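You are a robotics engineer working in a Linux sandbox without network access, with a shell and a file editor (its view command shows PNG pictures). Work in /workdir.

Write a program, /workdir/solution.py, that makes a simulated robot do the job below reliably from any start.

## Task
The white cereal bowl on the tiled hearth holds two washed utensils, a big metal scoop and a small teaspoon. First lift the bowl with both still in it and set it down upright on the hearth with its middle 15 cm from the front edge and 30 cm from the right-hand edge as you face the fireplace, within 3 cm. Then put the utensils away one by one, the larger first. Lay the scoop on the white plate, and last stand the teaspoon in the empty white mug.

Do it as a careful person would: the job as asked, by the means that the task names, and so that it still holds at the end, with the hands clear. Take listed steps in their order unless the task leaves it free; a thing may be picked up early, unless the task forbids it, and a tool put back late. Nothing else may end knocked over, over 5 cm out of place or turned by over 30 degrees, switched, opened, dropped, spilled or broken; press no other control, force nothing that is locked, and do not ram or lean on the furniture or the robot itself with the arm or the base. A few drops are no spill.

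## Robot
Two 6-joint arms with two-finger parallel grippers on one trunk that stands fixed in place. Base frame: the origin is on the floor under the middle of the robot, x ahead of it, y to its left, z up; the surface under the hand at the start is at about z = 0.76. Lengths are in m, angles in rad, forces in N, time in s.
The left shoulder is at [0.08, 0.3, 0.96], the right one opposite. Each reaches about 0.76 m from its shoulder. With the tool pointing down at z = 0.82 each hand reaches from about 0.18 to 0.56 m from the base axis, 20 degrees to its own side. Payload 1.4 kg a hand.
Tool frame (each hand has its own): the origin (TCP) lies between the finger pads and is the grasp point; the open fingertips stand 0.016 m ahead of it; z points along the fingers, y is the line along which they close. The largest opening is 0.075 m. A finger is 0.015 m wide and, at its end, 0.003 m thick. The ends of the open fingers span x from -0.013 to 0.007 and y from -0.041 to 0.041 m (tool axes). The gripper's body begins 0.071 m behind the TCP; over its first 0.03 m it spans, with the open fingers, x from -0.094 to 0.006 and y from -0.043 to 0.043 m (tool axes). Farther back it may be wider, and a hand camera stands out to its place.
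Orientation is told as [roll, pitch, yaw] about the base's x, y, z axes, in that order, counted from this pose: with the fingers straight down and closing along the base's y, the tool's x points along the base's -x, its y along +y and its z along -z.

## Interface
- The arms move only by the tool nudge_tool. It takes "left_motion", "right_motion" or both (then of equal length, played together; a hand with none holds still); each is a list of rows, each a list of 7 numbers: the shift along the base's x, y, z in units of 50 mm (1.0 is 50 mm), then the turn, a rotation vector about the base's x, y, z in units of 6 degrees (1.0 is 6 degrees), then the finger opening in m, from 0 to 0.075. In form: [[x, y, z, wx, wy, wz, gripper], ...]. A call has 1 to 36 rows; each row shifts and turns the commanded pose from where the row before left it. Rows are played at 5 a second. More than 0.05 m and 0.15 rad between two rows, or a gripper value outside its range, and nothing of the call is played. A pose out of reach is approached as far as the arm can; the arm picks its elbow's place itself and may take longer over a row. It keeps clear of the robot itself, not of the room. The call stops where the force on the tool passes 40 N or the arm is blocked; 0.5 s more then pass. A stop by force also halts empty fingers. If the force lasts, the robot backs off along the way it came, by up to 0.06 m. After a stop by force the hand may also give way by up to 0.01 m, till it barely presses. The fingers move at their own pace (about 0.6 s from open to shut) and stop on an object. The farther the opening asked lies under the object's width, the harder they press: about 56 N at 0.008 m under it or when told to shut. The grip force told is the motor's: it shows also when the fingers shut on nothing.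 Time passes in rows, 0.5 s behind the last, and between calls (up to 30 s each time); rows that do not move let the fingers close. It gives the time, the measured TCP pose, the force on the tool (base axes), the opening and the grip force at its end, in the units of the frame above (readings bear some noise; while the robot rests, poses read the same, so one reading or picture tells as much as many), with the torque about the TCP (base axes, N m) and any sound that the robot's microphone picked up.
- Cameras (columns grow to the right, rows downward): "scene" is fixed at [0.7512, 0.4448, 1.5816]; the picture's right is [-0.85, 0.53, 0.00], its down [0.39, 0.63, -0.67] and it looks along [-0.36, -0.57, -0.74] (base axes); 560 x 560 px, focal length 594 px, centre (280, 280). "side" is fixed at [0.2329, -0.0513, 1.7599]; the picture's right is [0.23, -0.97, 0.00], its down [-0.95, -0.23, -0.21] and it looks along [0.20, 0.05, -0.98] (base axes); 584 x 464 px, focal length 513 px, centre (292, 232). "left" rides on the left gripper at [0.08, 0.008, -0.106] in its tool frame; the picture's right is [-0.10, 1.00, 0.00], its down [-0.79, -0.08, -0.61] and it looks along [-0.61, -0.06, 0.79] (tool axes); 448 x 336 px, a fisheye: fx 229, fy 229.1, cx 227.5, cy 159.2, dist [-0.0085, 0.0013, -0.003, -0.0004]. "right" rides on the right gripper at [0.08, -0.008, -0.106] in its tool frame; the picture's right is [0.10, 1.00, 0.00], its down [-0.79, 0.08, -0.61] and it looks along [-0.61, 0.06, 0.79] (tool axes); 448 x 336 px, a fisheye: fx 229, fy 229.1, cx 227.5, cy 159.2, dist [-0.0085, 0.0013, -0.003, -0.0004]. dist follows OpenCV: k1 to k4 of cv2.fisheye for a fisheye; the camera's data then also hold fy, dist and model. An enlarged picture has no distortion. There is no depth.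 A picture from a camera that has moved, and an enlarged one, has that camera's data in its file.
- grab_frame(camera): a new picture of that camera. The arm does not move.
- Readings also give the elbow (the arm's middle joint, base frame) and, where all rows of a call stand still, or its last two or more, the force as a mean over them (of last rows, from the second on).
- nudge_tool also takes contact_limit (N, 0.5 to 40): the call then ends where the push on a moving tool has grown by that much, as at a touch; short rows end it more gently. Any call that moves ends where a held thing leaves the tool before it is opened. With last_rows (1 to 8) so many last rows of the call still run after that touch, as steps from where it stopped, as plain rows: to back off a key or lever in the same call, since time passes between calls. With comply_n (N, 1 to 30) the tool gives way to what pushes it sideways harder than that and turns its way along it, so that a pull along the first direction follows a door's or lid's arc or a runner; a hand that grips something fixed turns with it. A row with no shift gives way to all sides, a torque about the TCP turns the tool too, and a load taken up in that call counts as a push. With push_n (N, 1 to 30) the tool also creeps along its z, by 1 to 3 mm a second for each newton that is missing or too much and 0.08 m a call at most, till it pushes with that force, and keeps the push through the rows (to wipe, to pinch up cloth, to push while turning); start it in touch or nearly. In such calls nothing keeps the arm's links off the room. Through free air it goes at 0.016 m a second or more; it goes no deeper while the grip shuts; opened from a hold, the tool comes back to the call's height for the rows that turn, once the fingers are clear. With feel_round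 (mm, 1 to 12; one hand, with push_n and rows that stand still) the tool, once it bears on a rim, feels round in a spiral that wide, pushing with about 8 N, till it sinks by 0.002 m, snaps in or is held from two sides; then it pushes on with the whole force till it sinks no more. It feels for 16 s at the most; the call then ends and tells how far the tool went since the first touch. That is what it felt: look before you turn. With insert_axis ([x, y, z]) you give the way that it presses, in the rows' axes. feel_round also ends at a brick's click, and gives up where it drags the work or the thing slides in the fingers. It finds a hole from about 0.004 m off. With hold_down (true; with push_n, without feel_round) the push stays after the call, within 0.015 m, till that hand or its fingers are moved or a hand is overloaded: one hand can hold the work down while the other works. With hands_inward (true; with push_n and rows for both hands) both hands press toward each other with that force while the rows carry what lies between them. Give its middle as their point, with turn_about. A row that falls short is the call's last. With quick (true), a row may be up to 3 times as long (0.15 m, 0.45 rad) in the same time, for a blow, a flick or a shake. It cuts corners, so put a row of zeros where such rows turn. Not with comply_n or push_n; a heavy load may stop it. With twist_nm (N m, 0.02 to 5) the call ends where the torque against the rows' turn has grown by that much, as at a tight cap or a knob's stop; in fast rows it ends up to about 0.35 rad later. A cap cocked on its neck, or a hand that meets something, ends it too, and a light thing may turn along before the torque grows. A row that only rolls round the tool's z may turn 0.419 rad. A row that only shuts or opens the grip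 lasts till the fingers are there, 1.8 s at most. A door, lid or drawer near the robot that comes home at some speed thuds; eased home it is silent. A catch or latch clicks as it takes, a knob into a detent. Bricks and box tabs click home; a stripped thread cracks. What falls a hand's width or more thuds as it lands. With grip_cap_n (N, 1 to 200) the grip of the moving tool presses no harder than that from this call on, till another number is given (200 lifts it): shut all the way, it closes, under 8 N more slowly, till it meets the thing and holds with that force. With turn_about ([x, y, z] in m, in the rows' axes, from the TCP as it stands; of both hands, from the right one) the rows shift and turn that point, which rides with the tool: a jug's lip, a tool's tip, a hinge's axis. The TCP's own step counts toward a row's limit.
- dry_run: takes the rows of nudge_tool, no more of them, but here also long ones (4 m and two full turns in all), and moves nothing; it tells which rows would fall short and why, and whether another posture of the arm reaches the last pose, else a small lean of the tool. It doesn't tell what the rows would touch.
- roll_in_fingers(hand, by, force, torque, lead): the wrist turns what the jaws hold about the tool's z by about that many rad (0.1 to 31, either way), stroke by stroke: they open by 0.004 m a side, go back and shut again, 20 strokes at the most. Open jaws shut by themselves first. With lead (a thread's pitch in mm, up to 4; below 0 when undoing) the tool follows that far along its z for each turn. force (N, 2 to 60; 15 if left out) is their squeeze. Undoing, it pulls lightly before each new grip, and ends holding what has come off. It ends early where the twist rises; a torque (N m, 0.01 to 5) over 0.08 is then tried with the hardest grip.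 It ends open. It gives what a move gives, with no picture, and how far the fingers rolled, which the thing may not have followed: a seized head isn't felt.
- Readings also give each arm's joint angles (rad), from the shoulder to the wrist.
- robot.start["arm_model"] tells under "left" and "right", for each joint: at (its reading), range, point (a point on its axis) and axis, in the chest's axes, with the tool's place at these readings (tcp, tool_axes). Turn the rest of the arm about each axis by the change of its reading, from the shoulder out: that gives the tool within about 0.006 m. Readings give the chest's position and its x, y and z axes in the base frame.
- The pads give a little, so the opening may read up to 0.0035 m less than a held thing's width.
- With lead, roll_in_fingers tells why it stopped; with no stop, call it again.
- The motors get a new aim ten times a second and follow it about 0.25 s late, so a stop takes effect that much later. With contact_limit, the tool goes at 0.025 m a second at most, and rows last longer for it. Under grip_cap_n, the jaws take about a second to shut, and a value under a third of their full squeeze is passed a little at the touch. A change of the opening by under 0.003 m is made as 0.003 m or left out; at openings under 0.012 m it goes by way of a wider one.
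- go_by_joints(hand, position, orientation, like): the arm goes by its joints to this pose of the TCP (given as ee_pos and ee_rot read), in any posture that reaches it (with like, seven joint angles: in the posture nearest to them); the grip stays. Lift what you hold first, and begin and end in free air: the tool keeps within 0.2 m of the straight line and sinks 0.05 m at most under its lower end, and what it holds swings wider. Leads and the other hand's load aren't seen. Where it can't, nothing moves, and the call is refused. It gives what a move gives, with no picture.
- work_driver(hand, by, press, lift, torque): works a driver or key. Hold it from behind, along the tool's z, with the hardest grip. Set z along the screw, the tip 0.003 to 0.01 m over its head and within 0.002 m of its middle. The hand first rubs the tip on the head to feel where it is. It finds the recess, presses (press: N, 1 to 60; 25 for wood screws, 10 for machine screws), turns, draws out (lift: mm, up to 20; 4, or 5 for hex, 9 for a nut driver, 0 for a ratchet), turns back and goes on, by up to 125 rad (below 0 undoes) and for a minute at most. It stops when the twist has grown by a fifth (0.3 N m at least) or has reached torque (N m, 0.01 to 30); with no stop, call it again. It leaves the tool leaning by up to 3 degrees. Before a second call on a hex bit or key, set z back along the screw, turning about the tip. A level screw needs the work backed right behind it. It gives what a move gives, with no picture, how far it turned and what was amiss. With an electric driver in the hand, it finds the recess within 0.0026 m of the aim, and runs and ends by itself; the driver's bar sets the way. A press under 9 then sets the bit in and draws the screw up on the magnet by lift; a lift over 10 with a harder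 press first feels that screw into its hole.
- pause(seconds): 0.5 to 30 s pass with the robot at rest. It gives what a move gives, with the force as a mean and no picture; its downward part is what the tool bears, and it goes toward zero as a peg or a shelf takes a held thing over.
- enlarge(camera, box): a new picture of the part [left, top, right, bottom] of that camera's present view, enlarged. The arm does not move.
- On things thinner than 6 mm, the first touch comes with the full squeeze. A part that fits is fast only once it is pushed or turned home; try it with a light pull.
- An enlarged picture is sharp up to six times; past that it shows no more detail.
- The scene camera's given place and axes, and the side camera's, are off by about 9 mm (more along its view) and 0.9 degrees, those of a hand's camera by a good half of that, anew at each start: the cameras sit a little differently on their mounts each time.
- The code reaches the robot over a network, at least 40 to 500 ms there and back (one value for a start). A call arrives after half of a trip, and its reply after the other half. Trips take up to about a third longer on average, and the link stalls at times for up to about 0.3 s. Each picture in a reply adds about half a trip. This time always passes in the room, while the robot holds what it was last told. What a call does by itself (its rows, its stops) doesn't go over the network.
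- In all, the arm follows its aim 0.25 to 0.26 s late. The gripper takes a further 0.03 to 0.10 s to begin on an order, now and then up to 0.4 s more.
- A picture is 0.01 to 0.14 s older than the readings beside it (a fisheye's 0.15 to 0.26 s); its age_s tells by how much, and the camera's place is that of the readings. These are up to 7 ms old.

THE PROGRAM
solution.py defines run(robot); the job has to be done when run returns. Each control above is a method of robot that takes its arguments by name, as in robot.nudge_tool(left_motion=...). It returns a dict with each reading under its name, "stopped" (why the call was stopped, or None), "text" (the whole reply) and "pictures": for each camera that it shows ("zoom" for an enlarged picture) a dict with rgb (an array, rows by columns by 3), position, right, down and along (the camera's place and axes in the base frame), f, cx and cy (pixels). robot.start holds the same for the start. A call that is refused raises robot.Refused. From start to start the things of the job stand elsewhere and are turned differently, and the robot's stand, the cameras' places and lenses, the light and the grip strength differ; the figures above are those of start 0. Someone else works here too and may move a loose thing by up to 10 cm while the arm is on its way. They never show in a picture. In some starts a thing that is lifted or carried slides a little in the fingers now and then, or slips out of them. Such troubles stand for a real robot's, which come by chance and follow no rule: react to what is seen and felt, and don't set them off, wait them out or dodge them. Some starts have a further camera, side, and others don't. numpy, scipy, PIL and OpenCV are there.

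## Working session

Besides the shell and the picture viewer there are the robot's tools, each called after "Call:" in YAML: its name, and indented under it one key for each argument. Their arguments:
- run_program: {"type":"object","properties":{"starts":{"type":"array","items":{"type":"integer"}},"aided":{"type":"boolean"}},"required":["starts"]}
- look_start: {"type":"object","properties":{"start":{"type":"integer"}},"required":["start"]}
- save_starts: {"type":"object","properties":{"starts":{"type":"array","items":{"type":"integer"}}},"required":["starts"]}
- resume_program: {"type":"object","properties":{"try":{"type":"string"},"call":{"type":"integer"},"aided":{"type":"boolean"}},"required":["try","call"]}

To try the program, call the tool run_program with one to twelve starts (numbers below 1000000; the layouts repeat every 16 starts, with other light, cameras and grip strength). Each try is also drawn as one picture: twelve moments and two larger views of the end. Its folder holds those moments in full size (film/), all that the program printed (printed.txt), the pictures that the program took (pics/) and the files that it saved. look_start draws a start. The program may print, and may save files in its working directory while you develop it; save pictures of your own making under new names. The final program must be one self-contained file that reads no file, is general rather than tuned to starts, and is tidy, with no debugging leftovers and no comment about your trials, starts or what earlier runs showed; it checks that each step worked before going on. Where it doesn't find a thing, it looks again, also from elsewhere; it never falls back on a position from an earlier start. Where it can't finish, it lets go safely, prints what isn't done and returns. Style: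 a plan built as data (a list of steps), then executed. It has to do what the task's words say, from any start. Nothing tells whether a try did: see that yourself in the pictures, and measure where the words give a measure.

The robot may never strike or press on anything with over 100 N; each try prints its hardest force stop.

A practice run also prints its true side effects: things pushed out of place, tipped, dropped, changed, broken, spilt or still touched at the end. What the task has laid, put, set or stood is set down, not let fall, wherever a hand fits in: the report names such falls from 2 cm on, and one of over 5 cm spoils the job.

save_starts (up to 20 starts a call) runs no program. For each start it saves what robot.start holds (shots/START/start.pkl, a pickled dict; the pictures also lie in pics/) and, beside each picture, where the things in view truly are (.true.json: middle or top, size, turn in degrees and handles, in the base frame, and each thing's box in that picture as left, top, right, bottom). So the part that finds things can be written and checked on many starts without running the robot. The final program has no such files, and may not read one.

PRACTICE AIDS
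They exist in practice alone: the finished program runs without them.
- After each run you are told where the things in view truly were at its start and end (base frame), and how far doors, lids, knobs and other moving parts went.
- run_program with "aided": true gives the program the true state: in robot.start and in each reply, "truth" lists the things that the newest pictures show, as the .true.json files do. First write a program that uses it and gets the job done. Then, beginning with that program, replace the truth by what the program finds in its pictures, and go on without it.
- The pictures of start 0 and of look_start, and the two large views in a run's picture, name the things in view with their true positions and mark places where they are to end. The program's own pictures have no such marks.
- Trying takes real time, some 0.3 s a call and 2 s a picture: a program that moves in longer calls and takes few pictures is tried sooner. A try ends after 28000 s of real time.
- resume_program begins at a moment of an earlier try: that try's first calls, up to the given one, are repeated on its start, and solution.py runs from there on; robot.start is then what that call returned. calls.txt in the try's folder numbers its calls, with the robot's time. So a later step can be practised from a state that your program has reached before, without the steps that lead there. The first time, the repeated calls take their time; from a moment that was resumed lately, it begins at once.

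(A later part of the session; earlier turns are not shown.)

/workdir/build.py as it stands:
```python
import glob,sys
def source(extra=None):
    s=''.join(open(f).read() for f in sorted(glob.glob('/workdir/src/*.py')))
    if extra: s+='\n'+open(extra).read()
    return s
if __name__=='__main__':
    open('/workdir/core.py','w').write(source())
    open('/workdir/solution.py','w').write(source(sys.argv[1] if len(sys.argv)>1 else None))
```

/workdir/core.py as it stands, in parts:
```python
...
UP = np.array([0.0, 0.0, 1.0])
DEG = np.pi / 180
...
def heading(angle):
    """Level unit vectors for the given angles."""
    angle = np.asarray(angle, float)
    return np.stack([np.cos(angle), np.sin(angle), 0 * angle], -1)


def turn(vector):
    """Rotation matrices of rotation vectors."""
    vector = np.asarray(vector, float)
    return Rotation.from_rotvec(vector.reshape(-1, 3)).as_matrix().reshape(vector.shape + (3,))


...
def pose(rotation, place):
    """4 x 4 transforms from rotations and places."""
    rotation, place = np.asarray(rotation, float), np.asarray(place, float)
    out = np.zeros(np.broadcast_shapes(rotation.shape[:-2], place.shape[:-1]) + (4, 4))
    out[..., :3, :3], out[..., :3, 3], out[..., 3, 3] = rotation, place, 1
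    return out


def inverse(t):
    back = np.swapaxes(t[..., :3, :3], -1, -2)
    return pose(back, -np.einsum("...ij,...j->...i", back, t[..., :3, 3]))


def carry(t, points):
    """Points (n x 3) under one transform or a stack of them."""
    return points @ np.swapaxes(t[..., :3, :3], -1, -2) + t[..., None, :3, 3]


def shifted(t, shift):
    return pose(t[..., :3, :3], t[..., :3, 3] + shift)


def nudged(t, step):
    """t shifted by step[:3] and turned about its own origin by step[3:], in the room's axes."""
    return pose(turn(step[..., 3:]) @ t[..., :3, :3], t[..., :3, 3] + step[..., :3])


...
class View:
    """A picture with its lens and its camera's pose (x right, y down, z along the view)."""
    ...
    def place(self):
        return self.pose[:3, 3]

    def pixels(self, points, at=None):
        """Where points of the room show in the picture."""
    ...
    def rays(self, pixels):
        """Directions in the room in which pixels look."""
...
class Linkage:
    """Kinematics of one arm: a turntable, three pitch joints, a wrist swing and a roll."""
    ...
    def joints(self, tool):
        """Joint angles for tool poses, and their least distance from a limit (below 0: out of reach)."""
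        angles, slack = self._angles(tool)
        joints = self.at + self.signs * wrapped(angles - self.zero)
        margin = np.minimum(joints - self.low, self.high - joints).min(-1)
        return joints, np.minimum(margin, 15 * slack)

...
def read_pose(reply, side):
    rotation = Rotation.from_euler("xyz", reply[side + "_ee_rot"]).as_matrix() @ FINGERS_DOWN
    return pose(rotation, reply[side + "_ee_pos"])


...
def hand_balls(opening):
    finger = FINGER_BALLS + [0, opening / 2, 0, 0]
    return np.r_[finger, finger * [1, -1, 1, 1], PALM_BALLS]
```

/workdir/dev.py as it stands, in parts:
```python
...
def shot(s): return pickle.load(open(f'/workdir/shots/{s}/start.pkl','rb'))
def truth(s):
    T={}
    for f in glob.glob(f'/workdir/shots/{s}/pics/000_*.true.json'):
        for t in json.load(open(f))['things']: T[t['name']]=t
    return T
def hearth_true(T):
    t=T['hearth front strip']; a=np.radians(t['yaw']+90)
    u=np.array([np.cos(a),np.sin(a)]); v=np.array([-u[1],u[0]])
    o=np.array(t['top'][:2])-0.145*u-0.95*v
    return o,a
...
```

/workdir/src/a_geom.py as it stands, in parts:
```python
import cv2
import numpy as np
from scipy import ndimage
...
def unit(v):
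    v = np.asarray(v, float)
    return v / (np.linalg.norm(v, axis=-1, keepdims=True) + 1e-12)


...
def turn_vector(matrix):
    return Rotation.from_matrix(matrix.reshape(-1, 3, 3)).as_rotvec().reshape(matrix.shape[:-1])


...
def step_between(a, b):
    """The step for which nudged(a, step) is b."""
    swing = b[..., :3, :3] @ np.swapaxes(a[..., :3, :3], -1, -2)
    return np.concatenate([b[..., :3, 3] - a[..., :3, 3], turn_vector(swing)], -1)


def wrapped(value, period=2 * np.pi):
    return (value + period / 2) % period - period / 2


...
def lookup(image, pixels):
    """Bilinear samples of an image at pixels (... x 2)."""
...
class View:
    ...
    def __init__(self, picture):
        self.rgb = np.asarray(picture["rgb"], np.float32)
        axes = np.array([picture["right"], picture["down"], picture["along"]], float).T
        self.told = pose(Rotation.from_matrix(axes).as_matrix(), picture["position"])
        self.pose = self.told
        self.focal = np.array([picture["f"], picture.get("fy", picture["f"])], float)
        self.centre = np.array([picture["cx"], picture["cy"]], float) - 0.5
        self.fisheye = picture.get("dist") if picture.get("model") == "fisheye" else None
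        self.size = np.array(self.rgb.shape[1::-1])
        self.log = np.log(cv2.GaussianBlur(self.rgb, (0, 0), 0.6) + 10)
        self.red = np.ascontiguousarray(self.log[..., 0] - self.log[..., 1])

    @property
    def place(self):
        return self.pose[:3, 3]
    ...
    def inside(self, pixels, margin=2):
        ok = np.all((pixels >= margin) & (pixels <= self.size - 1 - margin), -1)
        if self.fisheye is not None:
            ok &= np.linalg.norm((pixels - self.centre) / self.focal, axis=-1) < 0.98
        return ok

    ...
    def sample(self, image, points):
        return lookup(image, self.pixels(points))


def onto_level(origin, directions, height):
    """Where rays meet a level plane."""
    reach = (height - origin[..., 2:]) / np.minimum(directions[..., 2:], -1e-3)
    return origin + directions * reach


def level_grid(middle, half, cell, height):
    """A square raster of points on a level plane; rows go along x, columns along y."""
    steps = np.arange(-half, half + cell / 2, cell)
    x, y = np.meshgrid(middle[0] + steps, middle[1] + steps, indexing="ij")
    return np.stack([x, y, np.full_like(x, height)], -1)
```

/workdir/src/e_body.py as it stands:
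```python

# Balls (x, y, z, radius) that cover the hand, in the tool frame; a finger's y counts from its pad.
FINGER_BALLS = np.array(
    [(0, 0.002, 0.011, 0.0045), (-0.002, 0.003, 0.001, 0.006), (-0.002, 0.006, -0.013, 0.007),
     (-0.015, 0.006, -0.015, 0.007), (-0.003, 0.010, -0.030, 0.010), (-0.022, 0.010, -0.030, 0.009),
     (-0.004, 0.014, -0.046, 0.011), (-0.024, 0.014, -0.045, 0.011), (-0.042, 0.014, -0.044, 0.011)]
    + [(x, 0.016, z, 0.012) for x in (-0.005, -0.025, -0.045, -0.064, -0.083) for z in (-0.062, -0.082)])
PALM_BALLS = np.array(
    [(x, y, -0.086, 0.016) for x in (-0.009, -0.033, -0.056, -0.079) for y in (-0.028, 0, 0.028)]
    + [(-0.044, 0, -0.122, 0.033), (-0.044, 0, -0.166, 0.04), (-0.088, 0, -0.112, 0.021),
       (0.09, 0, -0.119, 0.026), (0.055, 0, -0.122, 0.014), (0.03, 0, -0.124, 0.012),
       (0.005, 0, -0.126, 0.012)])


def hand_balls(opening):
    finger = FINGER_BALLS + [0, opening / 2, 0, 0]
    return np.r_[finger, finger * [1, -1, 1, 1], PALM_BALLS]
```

View /workdir/v/a.png

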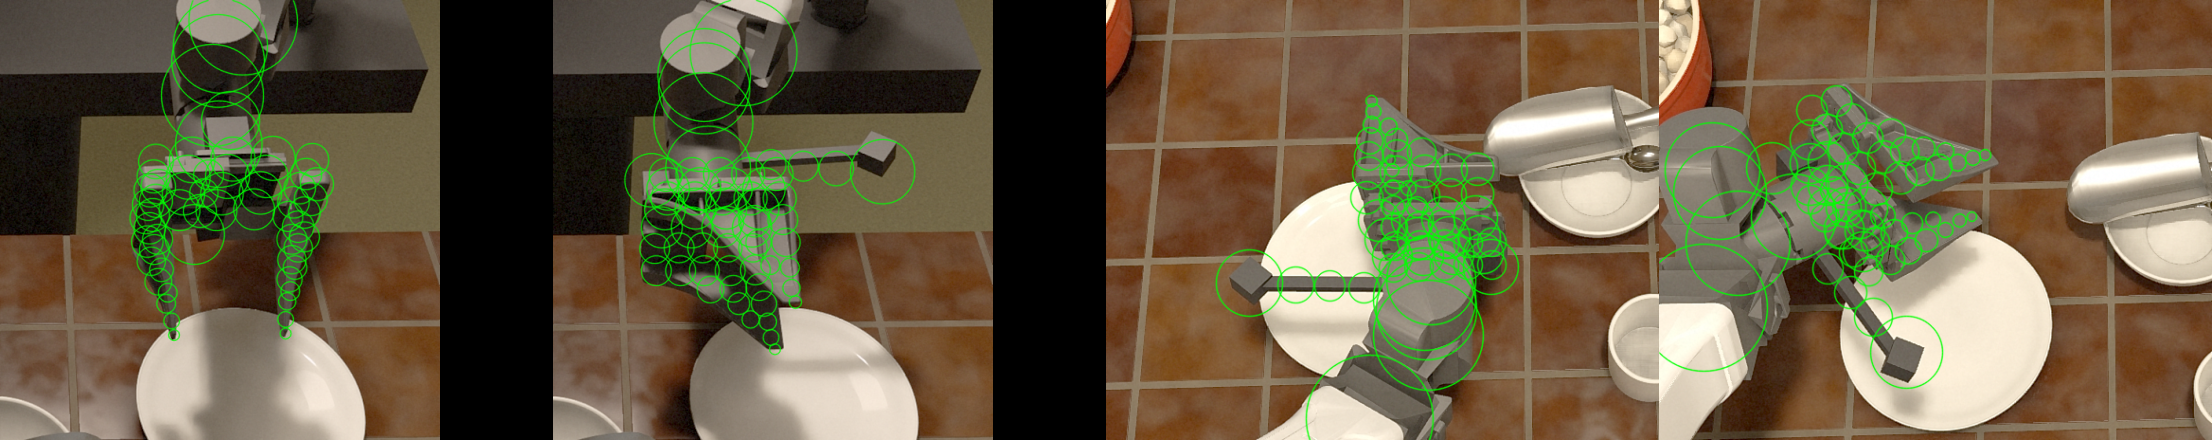

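```bash
cd /workdir; cat > src/c_shapes.py <<'EOF'

# ----------------------------------------------------------------------------- shapes of the things

def resampled(corners, spacing):
    """Evenly spaced points on a polyline."""
    corners = np.asarray(corners, float)
    run = np.r_[0, np.cumsum(np.linalg.norm(np.diff(corners, axis=0), axis=1))]
    stops = np.linspace(0, run[-1], max(2, int(run[-1] / spacing) + 1))
    return np.stack([np.interp(stops, run, column) for column in corners.T], -1)


def revolved(profile):
    """Points on the surface that a profile (radius, height) sweeps about z."""
    rings = [r * heading(np.linspace(0, 2 * np.pi, int(r * 3000) + 2)) + h * UP
             for r, h in resampled(profile, 0.002)]
    return np.concatenate(rings)


class Shape:
    """A surface in its own frame, with a table of distances to it and a coarse cover of balls."""

    CELL, RANGE = 0.002, 0.05

    def __init__(self, surface, thickness, spacing):
        self.surface = surface
        self.low = surface.min(0) - self.RANGE
        empty = np.ones(((surface.max(0) + self.RANGE - self.low) / self.CELL).astype(int) + 2, bool)
        empty[tuple(np.rint((surface - self.low) / self.CELL).astype(int).T)] = False
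        self.table = (ndimage.distance_transform_edt(empty) * self.CELL - thickness / 2).astype(np.float32)
        _, picks = np.unique(np.floor(surface / spacing), axis=0, return_index=True)
        self.balls = np.c_[surface[picks], np.full(len(picks), thickness / 2)]

    def distance(self, at, points):
        cells = np.rint(((points - at[:3, 3]) @ at[:3, :3] - self.low) / self.CELL).astype(int)
        cells = np.clip(cells, 0, np.array(self.table.shape) - 1)
        return self.table[cells[..., 0], cells[..., 1], cells[..., 2]]


# Crockery: the origin is under the middle, the profile runs through the middle of the wall.
BOWL_PROFILE = [(0, 0.007), (0.033, 0.007), (0.045, 0.015), (0.056, 0.026), (0.064, 0.04), (0.07, 0.054),
                (0.073, 0.066)]
PLATE_PROFILE = [(0, 0.007), (0.064, 0.007), (0.08, 0.012), (0.098, 0.018)]
MUG_PROFILE = [(0, 0.006), (0.037, 0.006), (0.0375, 0.093)]
MUG_HANDLE = [(0.038, 0, 0.078), (0.058, 0, 0.082), (0.071, 0, 0.068), (0.071, 0, 0.046), (0.056, 0, 0.028),
              (0.038, 0, 0.024)]

# Scoop: the origin is where the handle meets the back plate, x runs along the handle, z to the open side.
SCOOP_SECTIONS = np.array(  # x, half width, height of the edge, height of the keel
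    [(0, 0.0353, 0.012, -0.018), (-0.03, 0.0372, 0.015, -0.016), (-0.06, 0.0375, 0.0163, -0.0145),
     (-0.08, 0.0372, 0.0155, -0.013), (-0.1, 0.0353, 0.012, -0.012), (-0.113, 0.032, 0.007, -0.010),
     (-0.123, 0.0245, 0.002, -0.008), (-0.13, 0.013, -0.003, -0.007), (-0.133, 0, -0.006, -0.006)])
SCOOP_HANDLE = np.array([(0, 0.008), (0.018, 0.007), (0.04, 0.008), (0.06, 0.0095), (0.074, 0.0097),
                         (0.082, 0.0075), (0.087, 0)])  # x, radius

# Teaspoon: the origin is its middle, x runs toward the hollow's tip, z to the hollow's open side.
SPOON_SECTIONS = np.array(  # x, half width, height
    [(-0.07, 0.001, 0.003), (-0.066, 0.0045, 0.003), (-0.055, 0.0052, 0.002), (-0.03, 0.0038, 0.004),
     (0, 0.0022, 0.006), (0.016, 0.0022, 0.005), (0.024, 0.005, 0.001), (0.032, 0.012, 0), (0.044, 0.0145, 0),
     (0.057, 0.012, 0.001), (0.066, 0.0065, 0.002), (0.07, 0, 0.002)])


def scoop_surface():
    arc = np.linspace(0, np.pi, 60)
    parts = [revolved(SCOOP_HANDLE[:, ::-1])[:, [2, 0, 1]]]
    for x, width, edge, keel in resampled(SCOOP_SECTIONS, 0.002):
        parts.append(np.c_[0 * arc + x, width * np.cos(arc), edge + (keel - edge) * np.sin(arc) ** 0.8])
    back = parts[1]
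    return np.concatenate(parts + [back[0] * UP + (back - back[0] * UP) * k for k in np.linspace(0, 1, 16)])


def spoon_surface():
    across = np.linspace(-1, 1, 15)
    return np.concatenate([np.c_[0 * across + x, width * across,
                                 height - max(0, width - 0.005) * 0.7 * (1 - across ** 2)]
                           for x, width, height in resampled(SPOON_SECTIONS, 0.002)])


SHAPES = {
    "bowl": Shape(np.r_[revolved(BOWL_PROFILE), revolved([(0.032, 0.002), (0.032, 0.007)])], 0.004, 0.022),
    "plate": Shape(revolved(PLATE_PROFILE), 0.004, 0.03),
    "mug": Shape(np.concatenate([revolved(MUG_PROFILE)] + [resampled(MUG_HANDLE, 0.002) + (0, y, 0)
                                                           for y in (-0.005, 0, 0.005)]), 0.005, 0.02),
    "scoop": Shape(scoop_surface(), 0.002, 0.014),
    "spoon": Shape(spoon_surface(), 0.002, 0.008),
}

EOF
python3 build.py; cat > t_feas.py <<'EOF'
from dev import *; from core import *
import time,sys
np.set_printoptions(precision=2,suppress=True,linewidth=170)
TS,_=pickle.load(open('scoopfit.pkl','rb'))
SC=inverse(pose(np.eye(3),[0.604,-0.02,0.76]))@TS
SP=pose(turn(-np.pi/2*UP),[0,-0.001,0.064])
def grid(*a): return [g.ravel() for g in np.meshgrid(*a,indexing='ij')]
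def bowl_grasps():
    phi,psi,flip=grid(np.arange(0,360,10)*DEG,np.arange(-70,71,10)*DEG,[1,-1]); s=17*DEG
    n=heading(phi)*np.cos(s)-UP*np.sin(s); z0=-heading(phi)*np.sin(s)-UP*np.cos(s)
    z=np.einsum('nij,nj->ni',turn(n*psi[:,None]),z0); y=n*flip[:,None]
    return pose(np.stack([np.cross(y,z),y,z],-1),heading(phi)*0.0735+UP*0.068+z0*0.011),np.c_[phi/DEG,psi/DEG,flip]
def rod_grasps(xs,betas,gammas):
    x,b,g,flip=grid(xs,np.array(betas)*DEG,np.array(gammas)*DEG,[1,-1])
    R=turn(g[:,None]*[1,0,0])@turn(b[:,None]*[0,1,0]); z=-R[:,:,2]; y=R[:,:,1]*flip[:,None]
    return pose(np.stack([np.cross(y,z),y,z],-1),x[:,None]*[1,0,0]-z*0.003),np.c_[x*1000,b/DEG,g/DEG,flip]
def clear(T,w,things,cyl,skip=0):
    B=hand_balls(w); X=carry(T,B[:,:3]); d=X[...,2]-0.76
    for n,P in things: d=np.minimum(d,SHAPES[n].distance(P,X))
    for c,r,top in cyl: d=np.minimum(d,np.hypot(np.maximum(np.linalg.norm(X[...,:2]-c,axis=-1)-r,0),np.maximum(X[...,2]-top,0)))
    return (d-B[:,3]+np.where(B[:,2]>-0.02,0.006,0)).min(-1)
GB,IB=bowl_grasps(); GS,IS=rod_grasps([0.05,0.06],range(-60,71,10),range(-60,61,15)); GT,IT=rod_grasps([-0.045,-0.037],range(-70,61,10),range(-45,46,15))
M=0.1
for s in range(16):
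    d=shot(s); T=truth(s); o,a=hearth_true(T); goal=np.r_[o+0.15*heading(a)[:2]+0.3*heading(a+np.pi/2)[:2],0.76]
    L={k:Linkage(d['arm_model'][k],np.array(d['chest position'])) for k in('left','right')}
    B0=pose(turn(a*UP),np.r_[T['cereal bowl']['centre'][:2],0.76])
    my=T['mug']['yaw']*DEG; mug=pose(turn(my*UP),np.r_[T['mug']['centre'][:2],0.76]-0.0185*heading(my)); plate=pose(np.eye(3),np.r_[T['side plate']['centre'][:2],0.76])
    H=pose(turn(a*UP),np.r_[o,0]); hc=lambda u,v:carry(H,np.array([[u,v,0]]))[0,:2]
    cyl=[(hc(0.36,0.25),0.04,0.852),(B0[:2,3]-0.02*heading(a)[:2]-0.14*heading(a+np.pi/2)[:2],0.021,0.848),(hc(0.465,1.087),0.12,0.889),(hc(0.611,0.832),0.032,0.89)]
    env=[('mug',mug),('plate',plate)]
    inb=lambda B:[('bowl',B),('scoop',B@SC),('spoon',B@SP)]
    ok=lambda k,P,up=0.0:(L[k].joints(P)[1]>M)&(L[k].joints(shifted(P,[0,0,up]))[1]>M*0.5)
    yaws=np.arange(-180,180,15); print('== start',s)
    BG=pose(turn((a+yaws*DEG)[:,None]*UP),goal)
    line=lambda name,v:print(f'  {name:8}',' '.join('  .' if x>998 else f'{int(x):3d}' for x in v))
    if s==0: line('yaw',yaws//15)
    for k in L:
        P=B0@GB; f=ok(k,P,0.11); f[f]=clear(P[f],0.03,env+inb(B0),cyl)>0.006
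        out=[]
        for B in BG:
            P=B@GB[f]; g=ok(k,P,0.11); g[g]=clear(P[g],0.03,env,cyl)>0.006
            out.append(np.abs(IB[f][g][:,1]).min() if g.any() else 999)
        if min(out)<999: line('bowl '+k[0],out)
    for k in L:
        rest=turn(np.array([0,-6*DEG,0])); y,off=grid(np.arange(0,360,15)*DEG,[0.025,0.04])
        PL=pose(turn(y[:,None]*UP)@rest,plate[:3,3]+heading(y)*off[:,None]+[0,0,0.028])
        P=PL[:,None]@GS; g=ok(k,P,0.06); g[g]=clear(P[g],0.03,env,cyl)>0.003; canplace=g.any(0)
        out=[]
        for B in BG:
            P=B@SC@GS[canplace]; g=ok(k,P,0.07); g[g]=clear(P[g],0.04,env+inb(B),cyl)>0.006
            I=IS[canplace][g]; out.append(np.hypot(I[:,1]*0.5,I[:,2]).min() if g.any() else 999)
        if min(out)<999: line('scoop '+k[0],out)
    for k in L:
        y,tl,ta=grid(np.arange(0,360,15)*DEG,[0,15*DEG],np.arange(0,360,90)*DEG)
        R=turn(heading(ta)*tl[:,None])@turn(y[:,None]*UP)@turn(np.array([0,np.pi/2,0])); PL=pose(R,mug[:3,3]+[0,0,0.045]-R[:,:,0]*0.033)
        P=PL[:,None]@GT; g=ok(k,P,0.1); g[g]=clear(P[g],0.02,env,cyl)>0.006; canplace=g.any(0)
        out=[]
        for B in BG:
            P=B@SP@GT[canplace]; g=ok(k,P,0.07); g[g]=clear(P[g],0.025,env+inb(B)[:1],cyl)>0.006
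            I=IT[canplace][g]; out.append(np.abs(I[:,2]).min() if g.any() else 999)
        if min(out)<999: line('spoon '+k[0],out)
EOF
time python3 t_feas.py
```

```text
== start 0
  yaw      -12 -11 -10  -9  -8  -7  -6  -5  -4  -3  -2  -1   0   1   2   3   4   5   6   7   8   9  10  11
  bowl l     .   .   .   .   .   .   .  59   .  59  59  59  50  50  59   .   .   .   .   .   .   .   .   .
  bowl r     .   .   .  20  29  29  10  10  10  10  10  10  10  10  10  10  10  10  29  29  20   .   .   .
  scoop l   14  14  20  25  29  33  47  63   .   .   .   .   .   .   .   .   .   .  45  29  29  18  18  14
  scoop r   10  10  10  10  10  10  10  10  10  10  10  14  14  14  14  29  29  30  30  29  29  15  14  14
  spoon l    .   .   .   .   .   .   .   .   .   .   .   .   .   .   .   0   0   0   .   .   .   .   .   .
  spoon r    0   0   0   0   0   0   0   0   0   0   0   0   0   0   0   0   0   0   0   0   0   0   0   0
== start 1
  bowl l     .   .   .   .  59  50  50  40  40  40  40  40  40  50  50   .   .   .   .   .   .   .   .   .
  bowl r     .   .   .  59  59  59  59  59  59  59  59  59  59  59  59   .   .   .   .   .   .   .   .   .
  scoop l   14  14  20  25  29  33  47  59   .   .   .   .   .   .   .   .   .   .  45  29  29  18  18  14
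  scoop r   31  20  20  20  20  20  20  20  20  20  20  25  36  45  45  45  45  45  46  45  45  31  31  31
  spoon l    .   .   .   .   .   .   .   .   .   .   .   .   0   0   0   0   0   0   .   .   .   .   .   .
  spoon r    0   0   0   0   0   0   0   0   0   0   0   0   0   0   0   0   0   0   0   0   0   0   0   0
== start 2
  bowl l     .   .   .   .   .   .   .  40  40  50  40  50  50  50  50   .   .   .   .   .   .   .   .   .
  bowl r     .   .  20  10   0   0   0   0   0   0   0   0   0   0   0   0   0   0  10  10  20   .   .   .
  scoop l   14  14  20  25  29  33  47  59   .   .   .   .   .   .   .   .   .   .  45  29  29  18  18  14
  scoop r   14  14  14  14  14  14  14  14  14  14  14  21  29  29  29  29  29  45  46  45  29  29   .  45
  spoon l    .   .   .   .   .   .   .   .   .   .   .   .   0   .   .   0   0   0   .   .   .   .   .   .
  spoon r    0   0   0   0   0   0   0   0   0   0   0   0   0   0   0   0   0   0   0   0   0   0   0   0
== start 3
  bowl l     .   .   .   .   .  59  59  50  50  50  50  50  50   .   .   .   .   .   .   .   .   .   .   .
  scoop l   20  20  29  33  47  59   .   .   .   .   .   .   .   .   .   .   .  45  29  29  15  18  14  14
  spoon l    .   .   .   .   .   .   .   .   .   .   0   .   0   0   0   0   .   .   .   .   .   .   .   .
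  spoon r    .   .   .   .   .   .   .   .   .   .  29  29  29  14   0   0   0   0   0   0  14  29  29  29
== start 4
  bowl l     .   .   .   .   .  59  50  50  40  40  20  40  40  50  59   .   .   .   .   .   .   .   .   .
  scoop l   14  14  14  20  25  33  45  63   .   .   .   .   .   .   .   .   .   .  46  29  29  29  14  14
  spoon l    .   .   .   .   .   .   .   .   .   .   .   .   0   0   0   0   0   0   .   .   .   .   .   .
  spoon r    0   0   0   0   0   0   0   0   0   0   0   0   0   0   0   0   .   .   .   .   .   .   .   0
== start 5
  bowl l     .   .   .   .   .   .   .   .   .   .  50   .  50  50  50   .   .   .   .   .   .   .   .   .
  bowl r     .   .  20  10  10   0   0  10   0   0   0   0   0   0   0   0   0   0  10  10  20   .   .   .
  scoop l   14  14  20  25  29  33  47  59   .   .   .   .   .   .   .   .   .   .  45  29  29  21  18  14
  scoop r   21  20  20  20  20  20  20  20  20  20  20  21  29  29  29  29  45  45  46  45  29   .   .  45
  spoon l    .   .   .   .   .   .   .   .   .   .   .   .   .   .   0   0   0   0   .   .   .   .   .   .
  spoon r    0   0   0   0   0   0   0   0   0   0   0   0   0   0   0   0   0   0   0   0   0   0   0   0
== start 6
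  bowl r     .   .   .   .   .   .   .   .  59  50  50  50  50  50  50  50  50  50  59   .   .   .   .   .
  scoop l   25  25  25  29  42  54   .   .   .   .   .   .   .   .   .   .   .   .   .   .   .   .   .  33
  scoop r   20  20  20  20  20  20  20  20  20  20  25  45  45  45  45  45  45  46  46   .   .   .   .  46
  spoon r    0   0   0   0   0   0   0   0   0   0   0   0   0   0   0   0   0   0   0   0   0   0   0   0
== start 7
  bowl l     .   .   .   .   .   .   .   .   .   .   .  50  50  50  59   .   .   .   .   .   .   .   .   .
  bowl r     .   .   .   .   .   .   .  20  20  20  20   0   0   0   0   0   0   0   0  20   .   .   .   .
  scoop l   14  14  20  25  29  33  47  59   .   .   .   .   .   .   .   .   .   .   .   .   .  29  18  14
  scoop r    5   5   5   5   5   5   5   5   5   5   5  14  14  14  14  15  15  15  15  15  15  15  14  14
  spoon l    .   .   .   .   .   .   .   .   .   .   .   .  14   0   0   0   0   0   .   .   .   .   .   .
  spoon r    0   0   0   0   0   0   0   0   0   0   0   0   0   0   0   0   0   0   0   0   0   0   0   0
== start 8
  bowl l     .   .   .   .  59  59  50  50  50  50  50  50  50  50  50  59   .   .   .   .   .   .   .   .
  bowl r     .   .   .   .  59  59  59  59  59  59  59  59  59  59  59   .   .   .   .   .   .   .   .   .
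  scoop l    5  10  10  14  20  18  30  45  45   .   .   .   .   .   .   .  25  25  21  14  14   5  10   5
  scoop r   45  45  25  25  25  25  25  25  25  25  25  29  36  36  45  45  45  45  45  45  45  45  45  45
  spoon l    .   .   .   .   .   .   .  29  29  29  14   0   0   0   0   0   0   0   0  29  29  29   .   .
  spoon r    0   0   0   0   0   0   0   0   0   0   0   0   0   0   0   0   0   0   0   0   0   0   0   0
== start 9
  bowl r     .   .   .  50  50  50  50  50  50  50  50  50  50  50  50  50  50  50  50  50   .   .   .   .
  scoop l   14  20  20  25  33  47  63   .   .   .   .   .   .   .   .   .   .   .  45  33  29  18  21  20
  scoop r   25  20  20  20  20  20  20  20  20  20  20  30  30  30  30  30  45  45  45  45  45  45  36  36
  spoon l    .   .   .   .   .   .   .   .   .   .   .   .   0   0   0   0   0   .   .   .   .   .   .   .
  spoon r    0   0   0   0   0   0   0   0   0   0   0   0   0   0   0   0   0   0   0   0   0   0   0   0
== start 10
  bowl l     .   .   .  50  40  40  29  10  10  10  10  10  29  29  40  50   .   .   .   .   .   .   .   .
  scoop l    5  10  14  20  21  30  45  45   .   .   .   .   .   .  25  25  21  14  14  14   0   5   5   5
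  spoon l    .   .   .   .   .  29  29  29  14   0   0   0   0   0   0   0   0   0  14  29  29  29   .   .
  spoon r   29  29   .   .   .   .   .   .   .  29  29  29  29  14   .   .   .   .   .   .   .  14  14  29
== start 11
  bowl l     .   .   .   .   .   .  50  50  50  50  50  50  50  50  50  59  59   .   .   .   .   .   .   .
  bowl r     .   .   .   .  59  59  59  59  59  59  59  59  59  59  59  59  59  59  59  59   .   .   .   .
  scoop l    5  10  10  14  20  18  30  45  45   .   .   .   .   .   .   .  25  25  21  14  14   5  10   5
  scoop r   45  25  25  25  25  25  25  25  25  25  25  25  36  36  45  45  45  45  45  45   .   .  45  45
  spoon l    .   .   .   .   .   .   .  29  29  29  14  14  14   0   0   0   0   0   0  29  29  29   .   .
  spoon r    0   0   0   0   0   0   0   0   0   0   0   0   0   0   0   0   0   0   0   0   0   0   0   0
== start 12
  bowl l     .   .   .   .   .   .  50  50  50  50  50  50  59   .   .   .   .   .   .   .   .   .   .   .
  bowl r    20  10  10   0   0   0   0   0   0   0   0   0   0   0   0   0   0   0   0  10  10  10   .   .
  scoop l   14   .  20  25  33  47  59   .   .   .   .   .   .   .   .   .   .   .  45  33  29  18  21  20
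  scoop r   14  14  14  14  14  14  14  14  14  14  14  15  15  15  15  29  29  29  30  29  29  29  15  15
  spoon l    .   .   .   .   .   .   .   .   .   .   .   .   0   .   .   .   0   .   .   .   .   .   .   .
  spoon r    0   0   0   0   0   0   0   0   0   0   0   0   0   0   0   0   0   0   0   0   0   0   0   0
== start 13
  bowl l     .   .   .   .   .   .  50  50  50  50  50  50  50  50  59   .   .   .   .   .   .   .   .   .
  bowl r     .  10   0   0   0   0   0   0   0   0   0   0   0   0   0   0   0   0   0  10   .   .   .   .
  scoop l   14  20  20  25  33  47  59   .   .   .   .   .   .   .   .   .   .   .  45  33  29  18  21  21
  scoop r   20  20  20  20  20  20  20  20  20  20  20  30  30  30  30  30  45  45  45  30  30  31  45  30
  spoon l    .   .   .   .   .   .   .   .   .   .   .   .   .   .   0   0   0   .   .   .   .   .   .   .
  spoon r    0   0   0   0   0   0   0   0   0   0   0   0   0   0   0   0   0   0   0   0   0   0   0   0
== start 14
  bowl l     .   .   .   .   .  59  50  50  40  40  40  40  40  50  50   .   .   .   .   .   .   .   .   .
  bowl r     .   .   .  40  40  40  40  40  40  40  40  40  40  40  40  40  40  40  40  50   .   .   .   .
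  scoop l   14  14  20  25  29  33  47  63   .   .   .   .   .   .   .   .   .   .  45  29  29  18  18  14
  scoop r   10  10  10  10  10  10  10  10  10  10  10  14  14  14  14  25  25  25  25  25  14  14  14  10
  spoon l    .   .   .   .   .   .   .   .   .   .   .   .   .  14   0   0   0   0   .   .   .   .   .   .
  spoon r    0   0   0   0   0   0   0   0   0   0   0   0   0   0   0   0   0   0   0   0   0   0   0   0
== start 15
  bowl l     .   .   .   .   .  59  50  50  40  40  40  40  50  40  50   .   .   .   .   .   .   .   .   .
  bowl r     .   .   .   .   .  50  50  50  50  50  50  50  50  50  50  50  50  50  50  59   .   .   .   .
  scoop l   14  14  14  20  25  33  45  59   .   .   .   .   .   .   .   .   .   .  46  29  29  29  14  14
  scoop r   59  46  25  25  25  25  25  25  25  25  25  39  49   .   .   .   .   .   .   .  59   .  46   .
  spoon l    .   .   .   .   .   .   .   .   .   .   .   .   0   .   .   0   0   0   .   .   .   .   .   .
  spoon r    0   0   0   0   0   0   0   0   0   0   0   0   0   0   0   0   0   0   0   0   0   0   0   0
real	0m11.689s
user	0m11.138s
sys	0m0.480s
```

```bash
cd /workdir; cat > t_fing.py <<'EOF'
from dev import *; from core import *; from mont import mont
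np.set_printoptions(precision=4,suppress=True,linewidth=170)
log=pickle.load(open('runs/006_start5/log.pkl','rb'))
F=[l for l in log if l[0]=='fing']; obs=[]; VV=[]
for l in F:
    v=View(l[2]); v.pose=inverse(read_pose(l[1],'left'))@v.told; w=l[1]['left_width']
    g=cv2.GaussianBlur(v.rgb.mean(2),(0,0),0.8); m=(g<62).astype(np.uint8); m[240:]=0
    for cols in ((60,200),(230,400)) if w>0.01 else ((150,280),):
        mm=m[60:200,cols[0]:cols[1]]; y=np.nonzero(mm.any(1))[0][0]; x=np.nonzero(mm[y+1])[0].mean()+cols[0]
        obs.append((v,w,(-1 if cols[0]<100 else 1) if w>0.01 else 0,np.array([x,y+60-0.5])))
    VV.append((v,w,g)); print(w,v.pose[:3,3])
def res(p):
    return np.concatenate([v.pixels(np.array([0.005,s*(w/2+p[3]),0.0155]),nudged(v.pose,np.r_[p[:3],p[4]*v.pose[:3,2]]))-px for v,w,s,px in obs])
f=least_squares(res,np.zeros(5),x_scale=0.001); print(f.x,f.fun)
p=f.x
for v,w,g in VV[:2]:
    v.pose=nudged(v.pose,np.r_[p[:3],p[4]*v.pose[:3,2]])
    print('w',w)
    for s in (-1,1):
        ap=v.pixels(np.array([0.005,s*(w/2+p[3]),0.0155])); out=[];inn=[]
        for dy in (4,12,25,38,50,65,80,100):
            y=int(ap[1])+dy; row=g[y]; c=int(ap[0]+s*dy*0.3)
            th=(row[c]+ (row[c-45:c+45].max()))/2 if dy<50 else 62
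            e=[]
            for dirn in (s,-s):
                x=c
                while 0<x<447 and row[x]<th: x+=dirn
                e.append(x-dirn*(row[x]-th)/(row[x]-row[x-dirn]+1e-6))
            r=v.rays(np.array([e[0],y])); X=v.place+r*(0.005-v.place[0])/r[0]; out.append([X[0],s*X[1]-w/2,X[2]])
            r=v.rays(np.array([e[1],y])); X=v.place+r*(s*w/2-v.place[1])/r[1]; inn.append([X[0],s*X[1]-w/2,X[2]])
        print(s,'outer',np.array(out).T[1:]); print(s,'inner',np.array(inn).T[[0,2]])
EOF
python3 t_fing.py
```

```text
0.0751 [ 0.0797  0.0071 -0.1063]
0.04 [ 0.0798  0.0073 -0.1063]
0.0 [ 0.0797  0.0073 -0.1062]
[ 0.7264 -0.027  -1.201   0.417   0.0557] [ 22.2421  -1.4557  20.4922  -0.1197 -25.276    1.8024 -23.3796   0.4317   5.9217  -0.6416]
w 0.0751
-1 outer [[ 0.4197  0.5413  0.5558  0.5626  0.574   0.6021  4.8568  0.7328]
 [-0.0089 -0.0288 -0.1012 -0.17   -0.228  -0.2926  0.4225 -0.4144]]
-1 inner [[ 0.8097  0.8098  0.7738  0.7733  0.7726  0.7716  0.7706  0.7695]
 [-1.3083 -1.3083 -1.2598 -1.262  -1.2636 -1.2653 -1.267  -1.2693]]
1 outer [[ 0.4256  0.4067  0.3999  0.423   0.438   0.4072  0.3906 -0.1382]
 [-0.0121 -0.06   -0.1388 -0.2185 -0.2846 -0.3495 -0.412  -0.3887]]
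1 inner [[ 0.6394  0.6298  0.6373  0.6276  0.6166  0.5989  0.5497  0.5597]
 [-1.0254 -1.0204 -1.0508 -1.0523 -1.0512 -1.0455 -1.0026 -1.0408]]
w 0.04
-1 outer [[ 0.4199  0.9078  0.8287 -0.37   -0.4213  0.4325  0.4618  0.4979]
 [-0.0073  0.0607 -0.0378 -0.3701 -0.4321 -0.3247 -0.3826 -0.454 ]]
-1 inner [[ 0.8056  0.8056  0.8056  0.8056  0.8068  0.8053  0.8053  0.8053]
 [-1.3062 -1.3064 -1.3064 -1.3065 -1.3079 -1.3062 -1.3062 -1.3063]]
1 outer [[ 5.1426  0.0529  0.428   0.498   0.4535  0.4058  0.3882  0.3334]
 [-1.3752  0.0425 -0.1427 -0.2338 -0.2851 -0.3461 -0.4086 -0.478 ]]
1 inner [[ 0.7187  0.7196  0.7275  0.7291  0.7268  0.7199  0.7164  0.7212]
 [-1.1622 -1.1696 -1.1912 -1.201  -1.2038 -1.2019 -1.2047 -1.2193]]
```

```bash
cd /workdir; sed -i 's/m=(g<62)/m=(g<48)/; s/if dy<50 else 62/if dy<40 else 48/; s/c=int(ap\[0\]+s\*dy\*0.3)/c=int(round(ap[0]+s*dy*(0.15 if s<0 else 0.35)))/' t_fing.py; python3 t_fing.py
```

```text
0.0751 [ 0.0797  0.0071 -0.1063]
0.04 [ 0.0798  0.0073 -0.1063]
0.0 [ 0.0797  0.0073 -0.1062]
[ 0.0018  0.0026 -0.0018  0.0018  0.008 ] [ 0.2471  0.1771  0.2405  0.2803  0.0257 -0.3653  0.008  -0.5589 -0.521   0.4664]
w 0.0751
-1 outer [[ 0.0037  0.0046  0.006   0.0072  0.008   0.0104  0.014   0.0347]
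 [ 0.0138  0.0094  0.0025 -0.0038 -0.0093 -0.0155 -0.0211 -0.0263]]
-1 inner [[ 0.004   0.0008 -0.0043 -0.0075 -0.0096 -0.0128 -0.0159 -0.0196]
 [ 0.0147  0.0147  0.0142  0.0111  0.0071  0.0031 -0.0008 -0.0064]]
1 outer [[ 0.0028  0.0037  0.0051  0.0063  0.0075  0.0102  0.0128  0.0866]
 [ 0.0133  0.0084  0.001  -0.0058 -0.0117 -0.0185 -0.0248 -0.0405]]
1 inner [[ 0.0034  0.0007 -0.0047 -0.0088 -0.0122 -0.0161 -0.0197 -0.0234]
 [ 0.0165  0.0159  0.0162  0.0145  0.0122  0.0089  0.0054 -0.0006]]
w 0.04
-1 outer [[ 0.0035  0.0044  0.0058  0.007   0.0077  0.0101  0.0127  0.0159]
 [ 0.0135  0.009   0.0021 -0.0042 -0.0097 -0.0159 -0.0216 -0.0286]]
-1 inner [[ 0.004   0.0009 -0.0042 -0.0074 -0.0085 -0.0118 -0.0148 -0.018 ]
 [ 0.0144  0.0143  0.0139  0.0108  0.0057  0.002  -0.002  -0.0079]]
1 outer [[ 0.0035  0.0045  0.0057  0.0065  0.0074  0.0101  0.0127  0.0159]
 [ 0.0133  0.0085  0.0011 -0.0056 -0.0114 -0.0182 -0.0245 -0.032 ]]
1 inner [[ 0.0033  0.0022 -0.0009  0.0006  0.007   0.0095  0.0115  0.0101]
 [ 0.0167  0.0136  0.0106  0.0013 -0.0129 -0.0223 -0.0302 -0.0355]]
```

```bash
cd /workdir; python3 - <<'EOF'
s=open('src/a_geom.py').read()
s=s.replace('''        self.red = np.ascontiguousarray(self.log[..., 0] - self.log[..., 1])
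''','''        self.red = np.ascontiguousarray(self.log[..., 0] - self.log[..., 1])
        self.hidden = np.zeros(self.red.shape, np.float32)
        self._slopes = {}
''')
s=s.replace('''        return lookup(image, self.pixels(points))

''','''        return lookup(image, self.pixels(points))

    def free(self, pixels):
        """Whether pixels lie in the picture and off the robot."""
        return self.inside(pixels) & (lookup(self.hidden, pixels) < 0.5)

    def detail(self, point):
        """Pixels per metre at a point."""
        return self.focal[0] / np.linalg.norm(point - self.place)

    def slopes(self, blur):
        """Gradients of brightness and redness, scaled so that a step reads as its height."""
        blur = round(2 * np.log2(max(blur, 0.7))) / 2
        if blur not in self._slopes:
            both = cv2.GaussianBlur(np.dstack([self.log[..., 1], self.red]), (0, 0), 2 ** blur)
            gain = np.hypot(2 ** blur, 1.0) * 2.5 / 8
            self._slopes[blur] = np.dstack([cv2.Sobel(both, -1, 1 - k, k, scale=gain) for k in (0, 1)])
        return self._slopes[blur]

    def steps(self, pixels, normals, blur):
        """Steps of brightness and redness along normals, and across them."""
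        slopes = lookup(self.slopes(blur), pixels)
        x, y = normals[..., :1], normals[..., 1:]
        return slopes[..., :2] * x + slopes[..., 2:] * y, slopes[..., 2:] * x - slopes[..., :2] * y

    def outline(self, points, tangents):
        """Pixels of points on curves, and the curves' normals in the picture."""
        pixels = self.pixels(points)
        way = unit(self.pixels(points + 1e-3 * tangents) - pixels)
        return pixels, way[..., ::-1] * [1, -1]


def climb(score, start, spread, rounds=6, crowd=120, seed=0):
    """Maximise score (a function of a stack of vectors) by sampling ever closer round the best ones."""
    rng = np.random.default_rng(seed)
    best, shape = np.array(start, float), np.diag(np.square(spread))
    middle, top = best, -np.inf
    for _ in range(rounds):
        tries = np.r_[[best, middle], middle + rng.normal(size=(crowd, len(best))) @ np.linalg.cholesky(shape).T]
        values = score(tries)
        elite = tries[np.argsort(-values)[:crowd // 8]]
        best, top = elite[0], values.max()
        shape = 0.8 * (elite - middle).T @ (elite - middle) / len(elite) + 0.12 * shape
        middle = elite.mean(0)
    return best, top

''')
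open('src/a_geom.py','w').write(s)
EOF
cat >> src/e_body.py <<'EOF'

# A finger's outline as its hand's camera sees it: up the outer side, over the tip, down the pad.
FINGER_OUTLINE = [(0.005, 0.016, -0.030), (0.005, 0.013, -0.023), (0.005, 0.0102, -0.017),
                  (0.005, 0.0077, -0.0105), (0.005, 0.0057, 0.002), (0.005, 0.0035, 0.0135),
                  (0.005, 0.0025, 0.0156), (0.005, 0.0005, 0.0156), (-0.0045, 0, 0.0152), (-0.011, 0, 0.009),
                  (-0.018, 0, 0.002), (-0.0215, 0, -0.0035)]


def finger_shift(views, mount, opening):
    """Where the fingers really are in the tool frame, from pictures taken with the hand wide open."""
    line = resampled(FINGER_OUTLINE, 0.0012) + [0, opening / 2, 0]
    lines = [line, line * [1, -1, 1]]
    points = np.concatenate(lines)
    tangents = np.concatenate([unit(np.gradient(part, axis=0)) for part in lines])
    lens = copy.copy(views[0])
    lens.pose = mount

    def score(steps, blur):
        moves = nudged(np.eye(4), steps)
        pixels, normals = lens.outline(carry(moves, points), tangents)
        found = [np.linalg.norm(view.steps(pixels, normals, blur)[0] * [1, 1.5], axis=-1) for view in views]
        return np.mean([np.tanh(f / 0.5).mean(-1) for f in found], 0) - np.sum(steps[:, 3:] ** 2, 1) * 20

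    shifts = combinations(*[np.arange(-0.02, 0.021, 0.002)] * 3, 0, 0, 0)
    step = shifts[score(shifts, 2).argmax()]
    for blur, spread in ((1.4, 0.0015), (0.7, 0.0005)):
        step, _ = climb(lambda steps: score(steps, blur), step, [spread] * 3 + [0.004] * 3)
    return nudged(np.eye(4), step)

EOF
python3 - <<'EOF'
s=open('/workdir/src/a_geom.py').read()
s=s.replace("import cv2\n","import copy\n\nimport cv2\n",1)
s=s.replace('''def wrapped(''','''def combinations(*choices):
    """All ways to pick one value from each list, one to a row."""
    return np.stack([g.ravel() for g in np.meshgrid(*choices, indexing="ij")], -1).astype(float)


def wrapped(''')
open('/workdir/src/a_geom.py','w').write(s)
EOF
python3 build.py; cat > t_fing2.py <<'EOF'
from dev import *; from core import *; import time
np.set_printoptions(precision=1,suppress=True,linewidth=170)
M={}
for side in ('left','right'):
    ms=[]
    for s in [0,2,5,8]:
        log=pickle.load(open(f'runs/004_start{s}/log.pkl','rb'))
        ms+=[inverse(read_pose(l[2],side))@View(l[3]).told for l in log[1:] if l[0]==side]
    m=np.mean(ms,0); M[side]=pose(Rotation.from_matrix(m[:3,:3]).as_matrix(),m[:3,3]); print(side,np.round(M[side][:3,3],4).tolist(),np.round(turn_vector(M[side][:3,:3]),4).tolist())
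    for s in [0,2,5,8]:
        log=pickle.load(open(f'runs/004_start{s}/log.pkl','rb'))
        V=[View(l[3]) for l in log[1:] if l[0]==side and l[2][side+'_width']>0.07]
        t0=time.time()
        print(s,*[step_between(np.eye(4),finger_shift(vv,M[side],0.075))*1000 for vv in (V[:3],V[3:6],[View(shot(s)['pictures'][side])])],round(time.time()-t0,1))
    E=np.array([step_between(np.eye(4),finger_shift([View(shot(s)['pictures'][side])],M[side],0.075))*1000 for s in range(32)])
    print('mean',E.mean(0),'median',np.median(E,0),'std',E.std(0),'max',np.abs(E).max(0))
EOF
python3 t_fing2.py
```

```text
left [0.0794, 0.0078, -0.106] [-0.4966, -0.5468, 1.6017]
0 [-3.7  3.5  5.3 -1.8  2.7 -2.4] [-4.2  3.4  6.4  0.9 -0.2 -0.6] [-4.   3.2  6.8  2.8  4.4 -7. ] 1.7
2 [ 0.3  1.4  0.   6.6  1.4 -2.9] [-0.   1.4  0.3  4.   0.1 -4.8] [-0.2  1.3  1.5  7.5  1.4 -7.6] 1.5
5 [-2.6 -2.8  2.2 -3.  -7.3  0.3] [-2.2 -2.6  1.2 -2.1 -4.4  1.1] [-2.4 -2.9  2.4  5.9 -3.7 -4.8] 1.5
8 [ 5.8  0.8 -5.4 -2.7  0.1 -2.1] [ 5.9  1.  -5.5  4.1 -3.9  0.2] [ 5.7  1.  -4.7 -1.3 -0.7  0.2] 1.5
mean [-1.1  0.6  0.6  2.   0.8 -2. ] median [-1.5  1.   1.1  1.4  0.5 -2.2] std [4.2 3.2 4.9 5.1 2.9 4. ] max [12.1  7.5 12.9 19.7  6.3 10.9]
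right [0.0789, -0.0078, -0.1052] [-0.5339, -0.4833, 1.4157]
0 [-0.6  0.6 -1.9  3.  -3.1 -1.1] [-0.4  0.5 -2.8 -2.2 -2.9 -2.7] [-0.4  0.8 -2.4 -3.9 -1.6  1.9] 1.5
2 [-8.3  1.5  9.3  2.3 -1.4 -1.3] [-8.3  1.4  9.   1.3 -3.4 -2.3] [-8.5  1.6 10.1 -1.8 -1.8 -1.5] 1.4
5 [ 8.8  3.5 -2.5  3.4 -1.7 -4. ] [ 9.1  3.7 -2.8  4.6 -1.7 -0. ] [ 9.2  3.7 -2.5  1.6  2.1 -2.1] 1.5
8 [-3.   0.3  4.   4.4 -2.4 -2.2] [-3.5  0.4  4.5  4.7 -3.3 -1.7] [-2.9  0.3  3.8  1.1 -2.7 -4.5] 1.4
mean [ 0.7  0.5  0.9  0.7  0.2 -0.6] median [-0.1  0.5 -0.5  1.5 -0.1 -1.2] std [4.8 2.4 5.4 4.6 2.2 3.4] max [11.3  7.1 10.1  9.   4.4  8.2]
```

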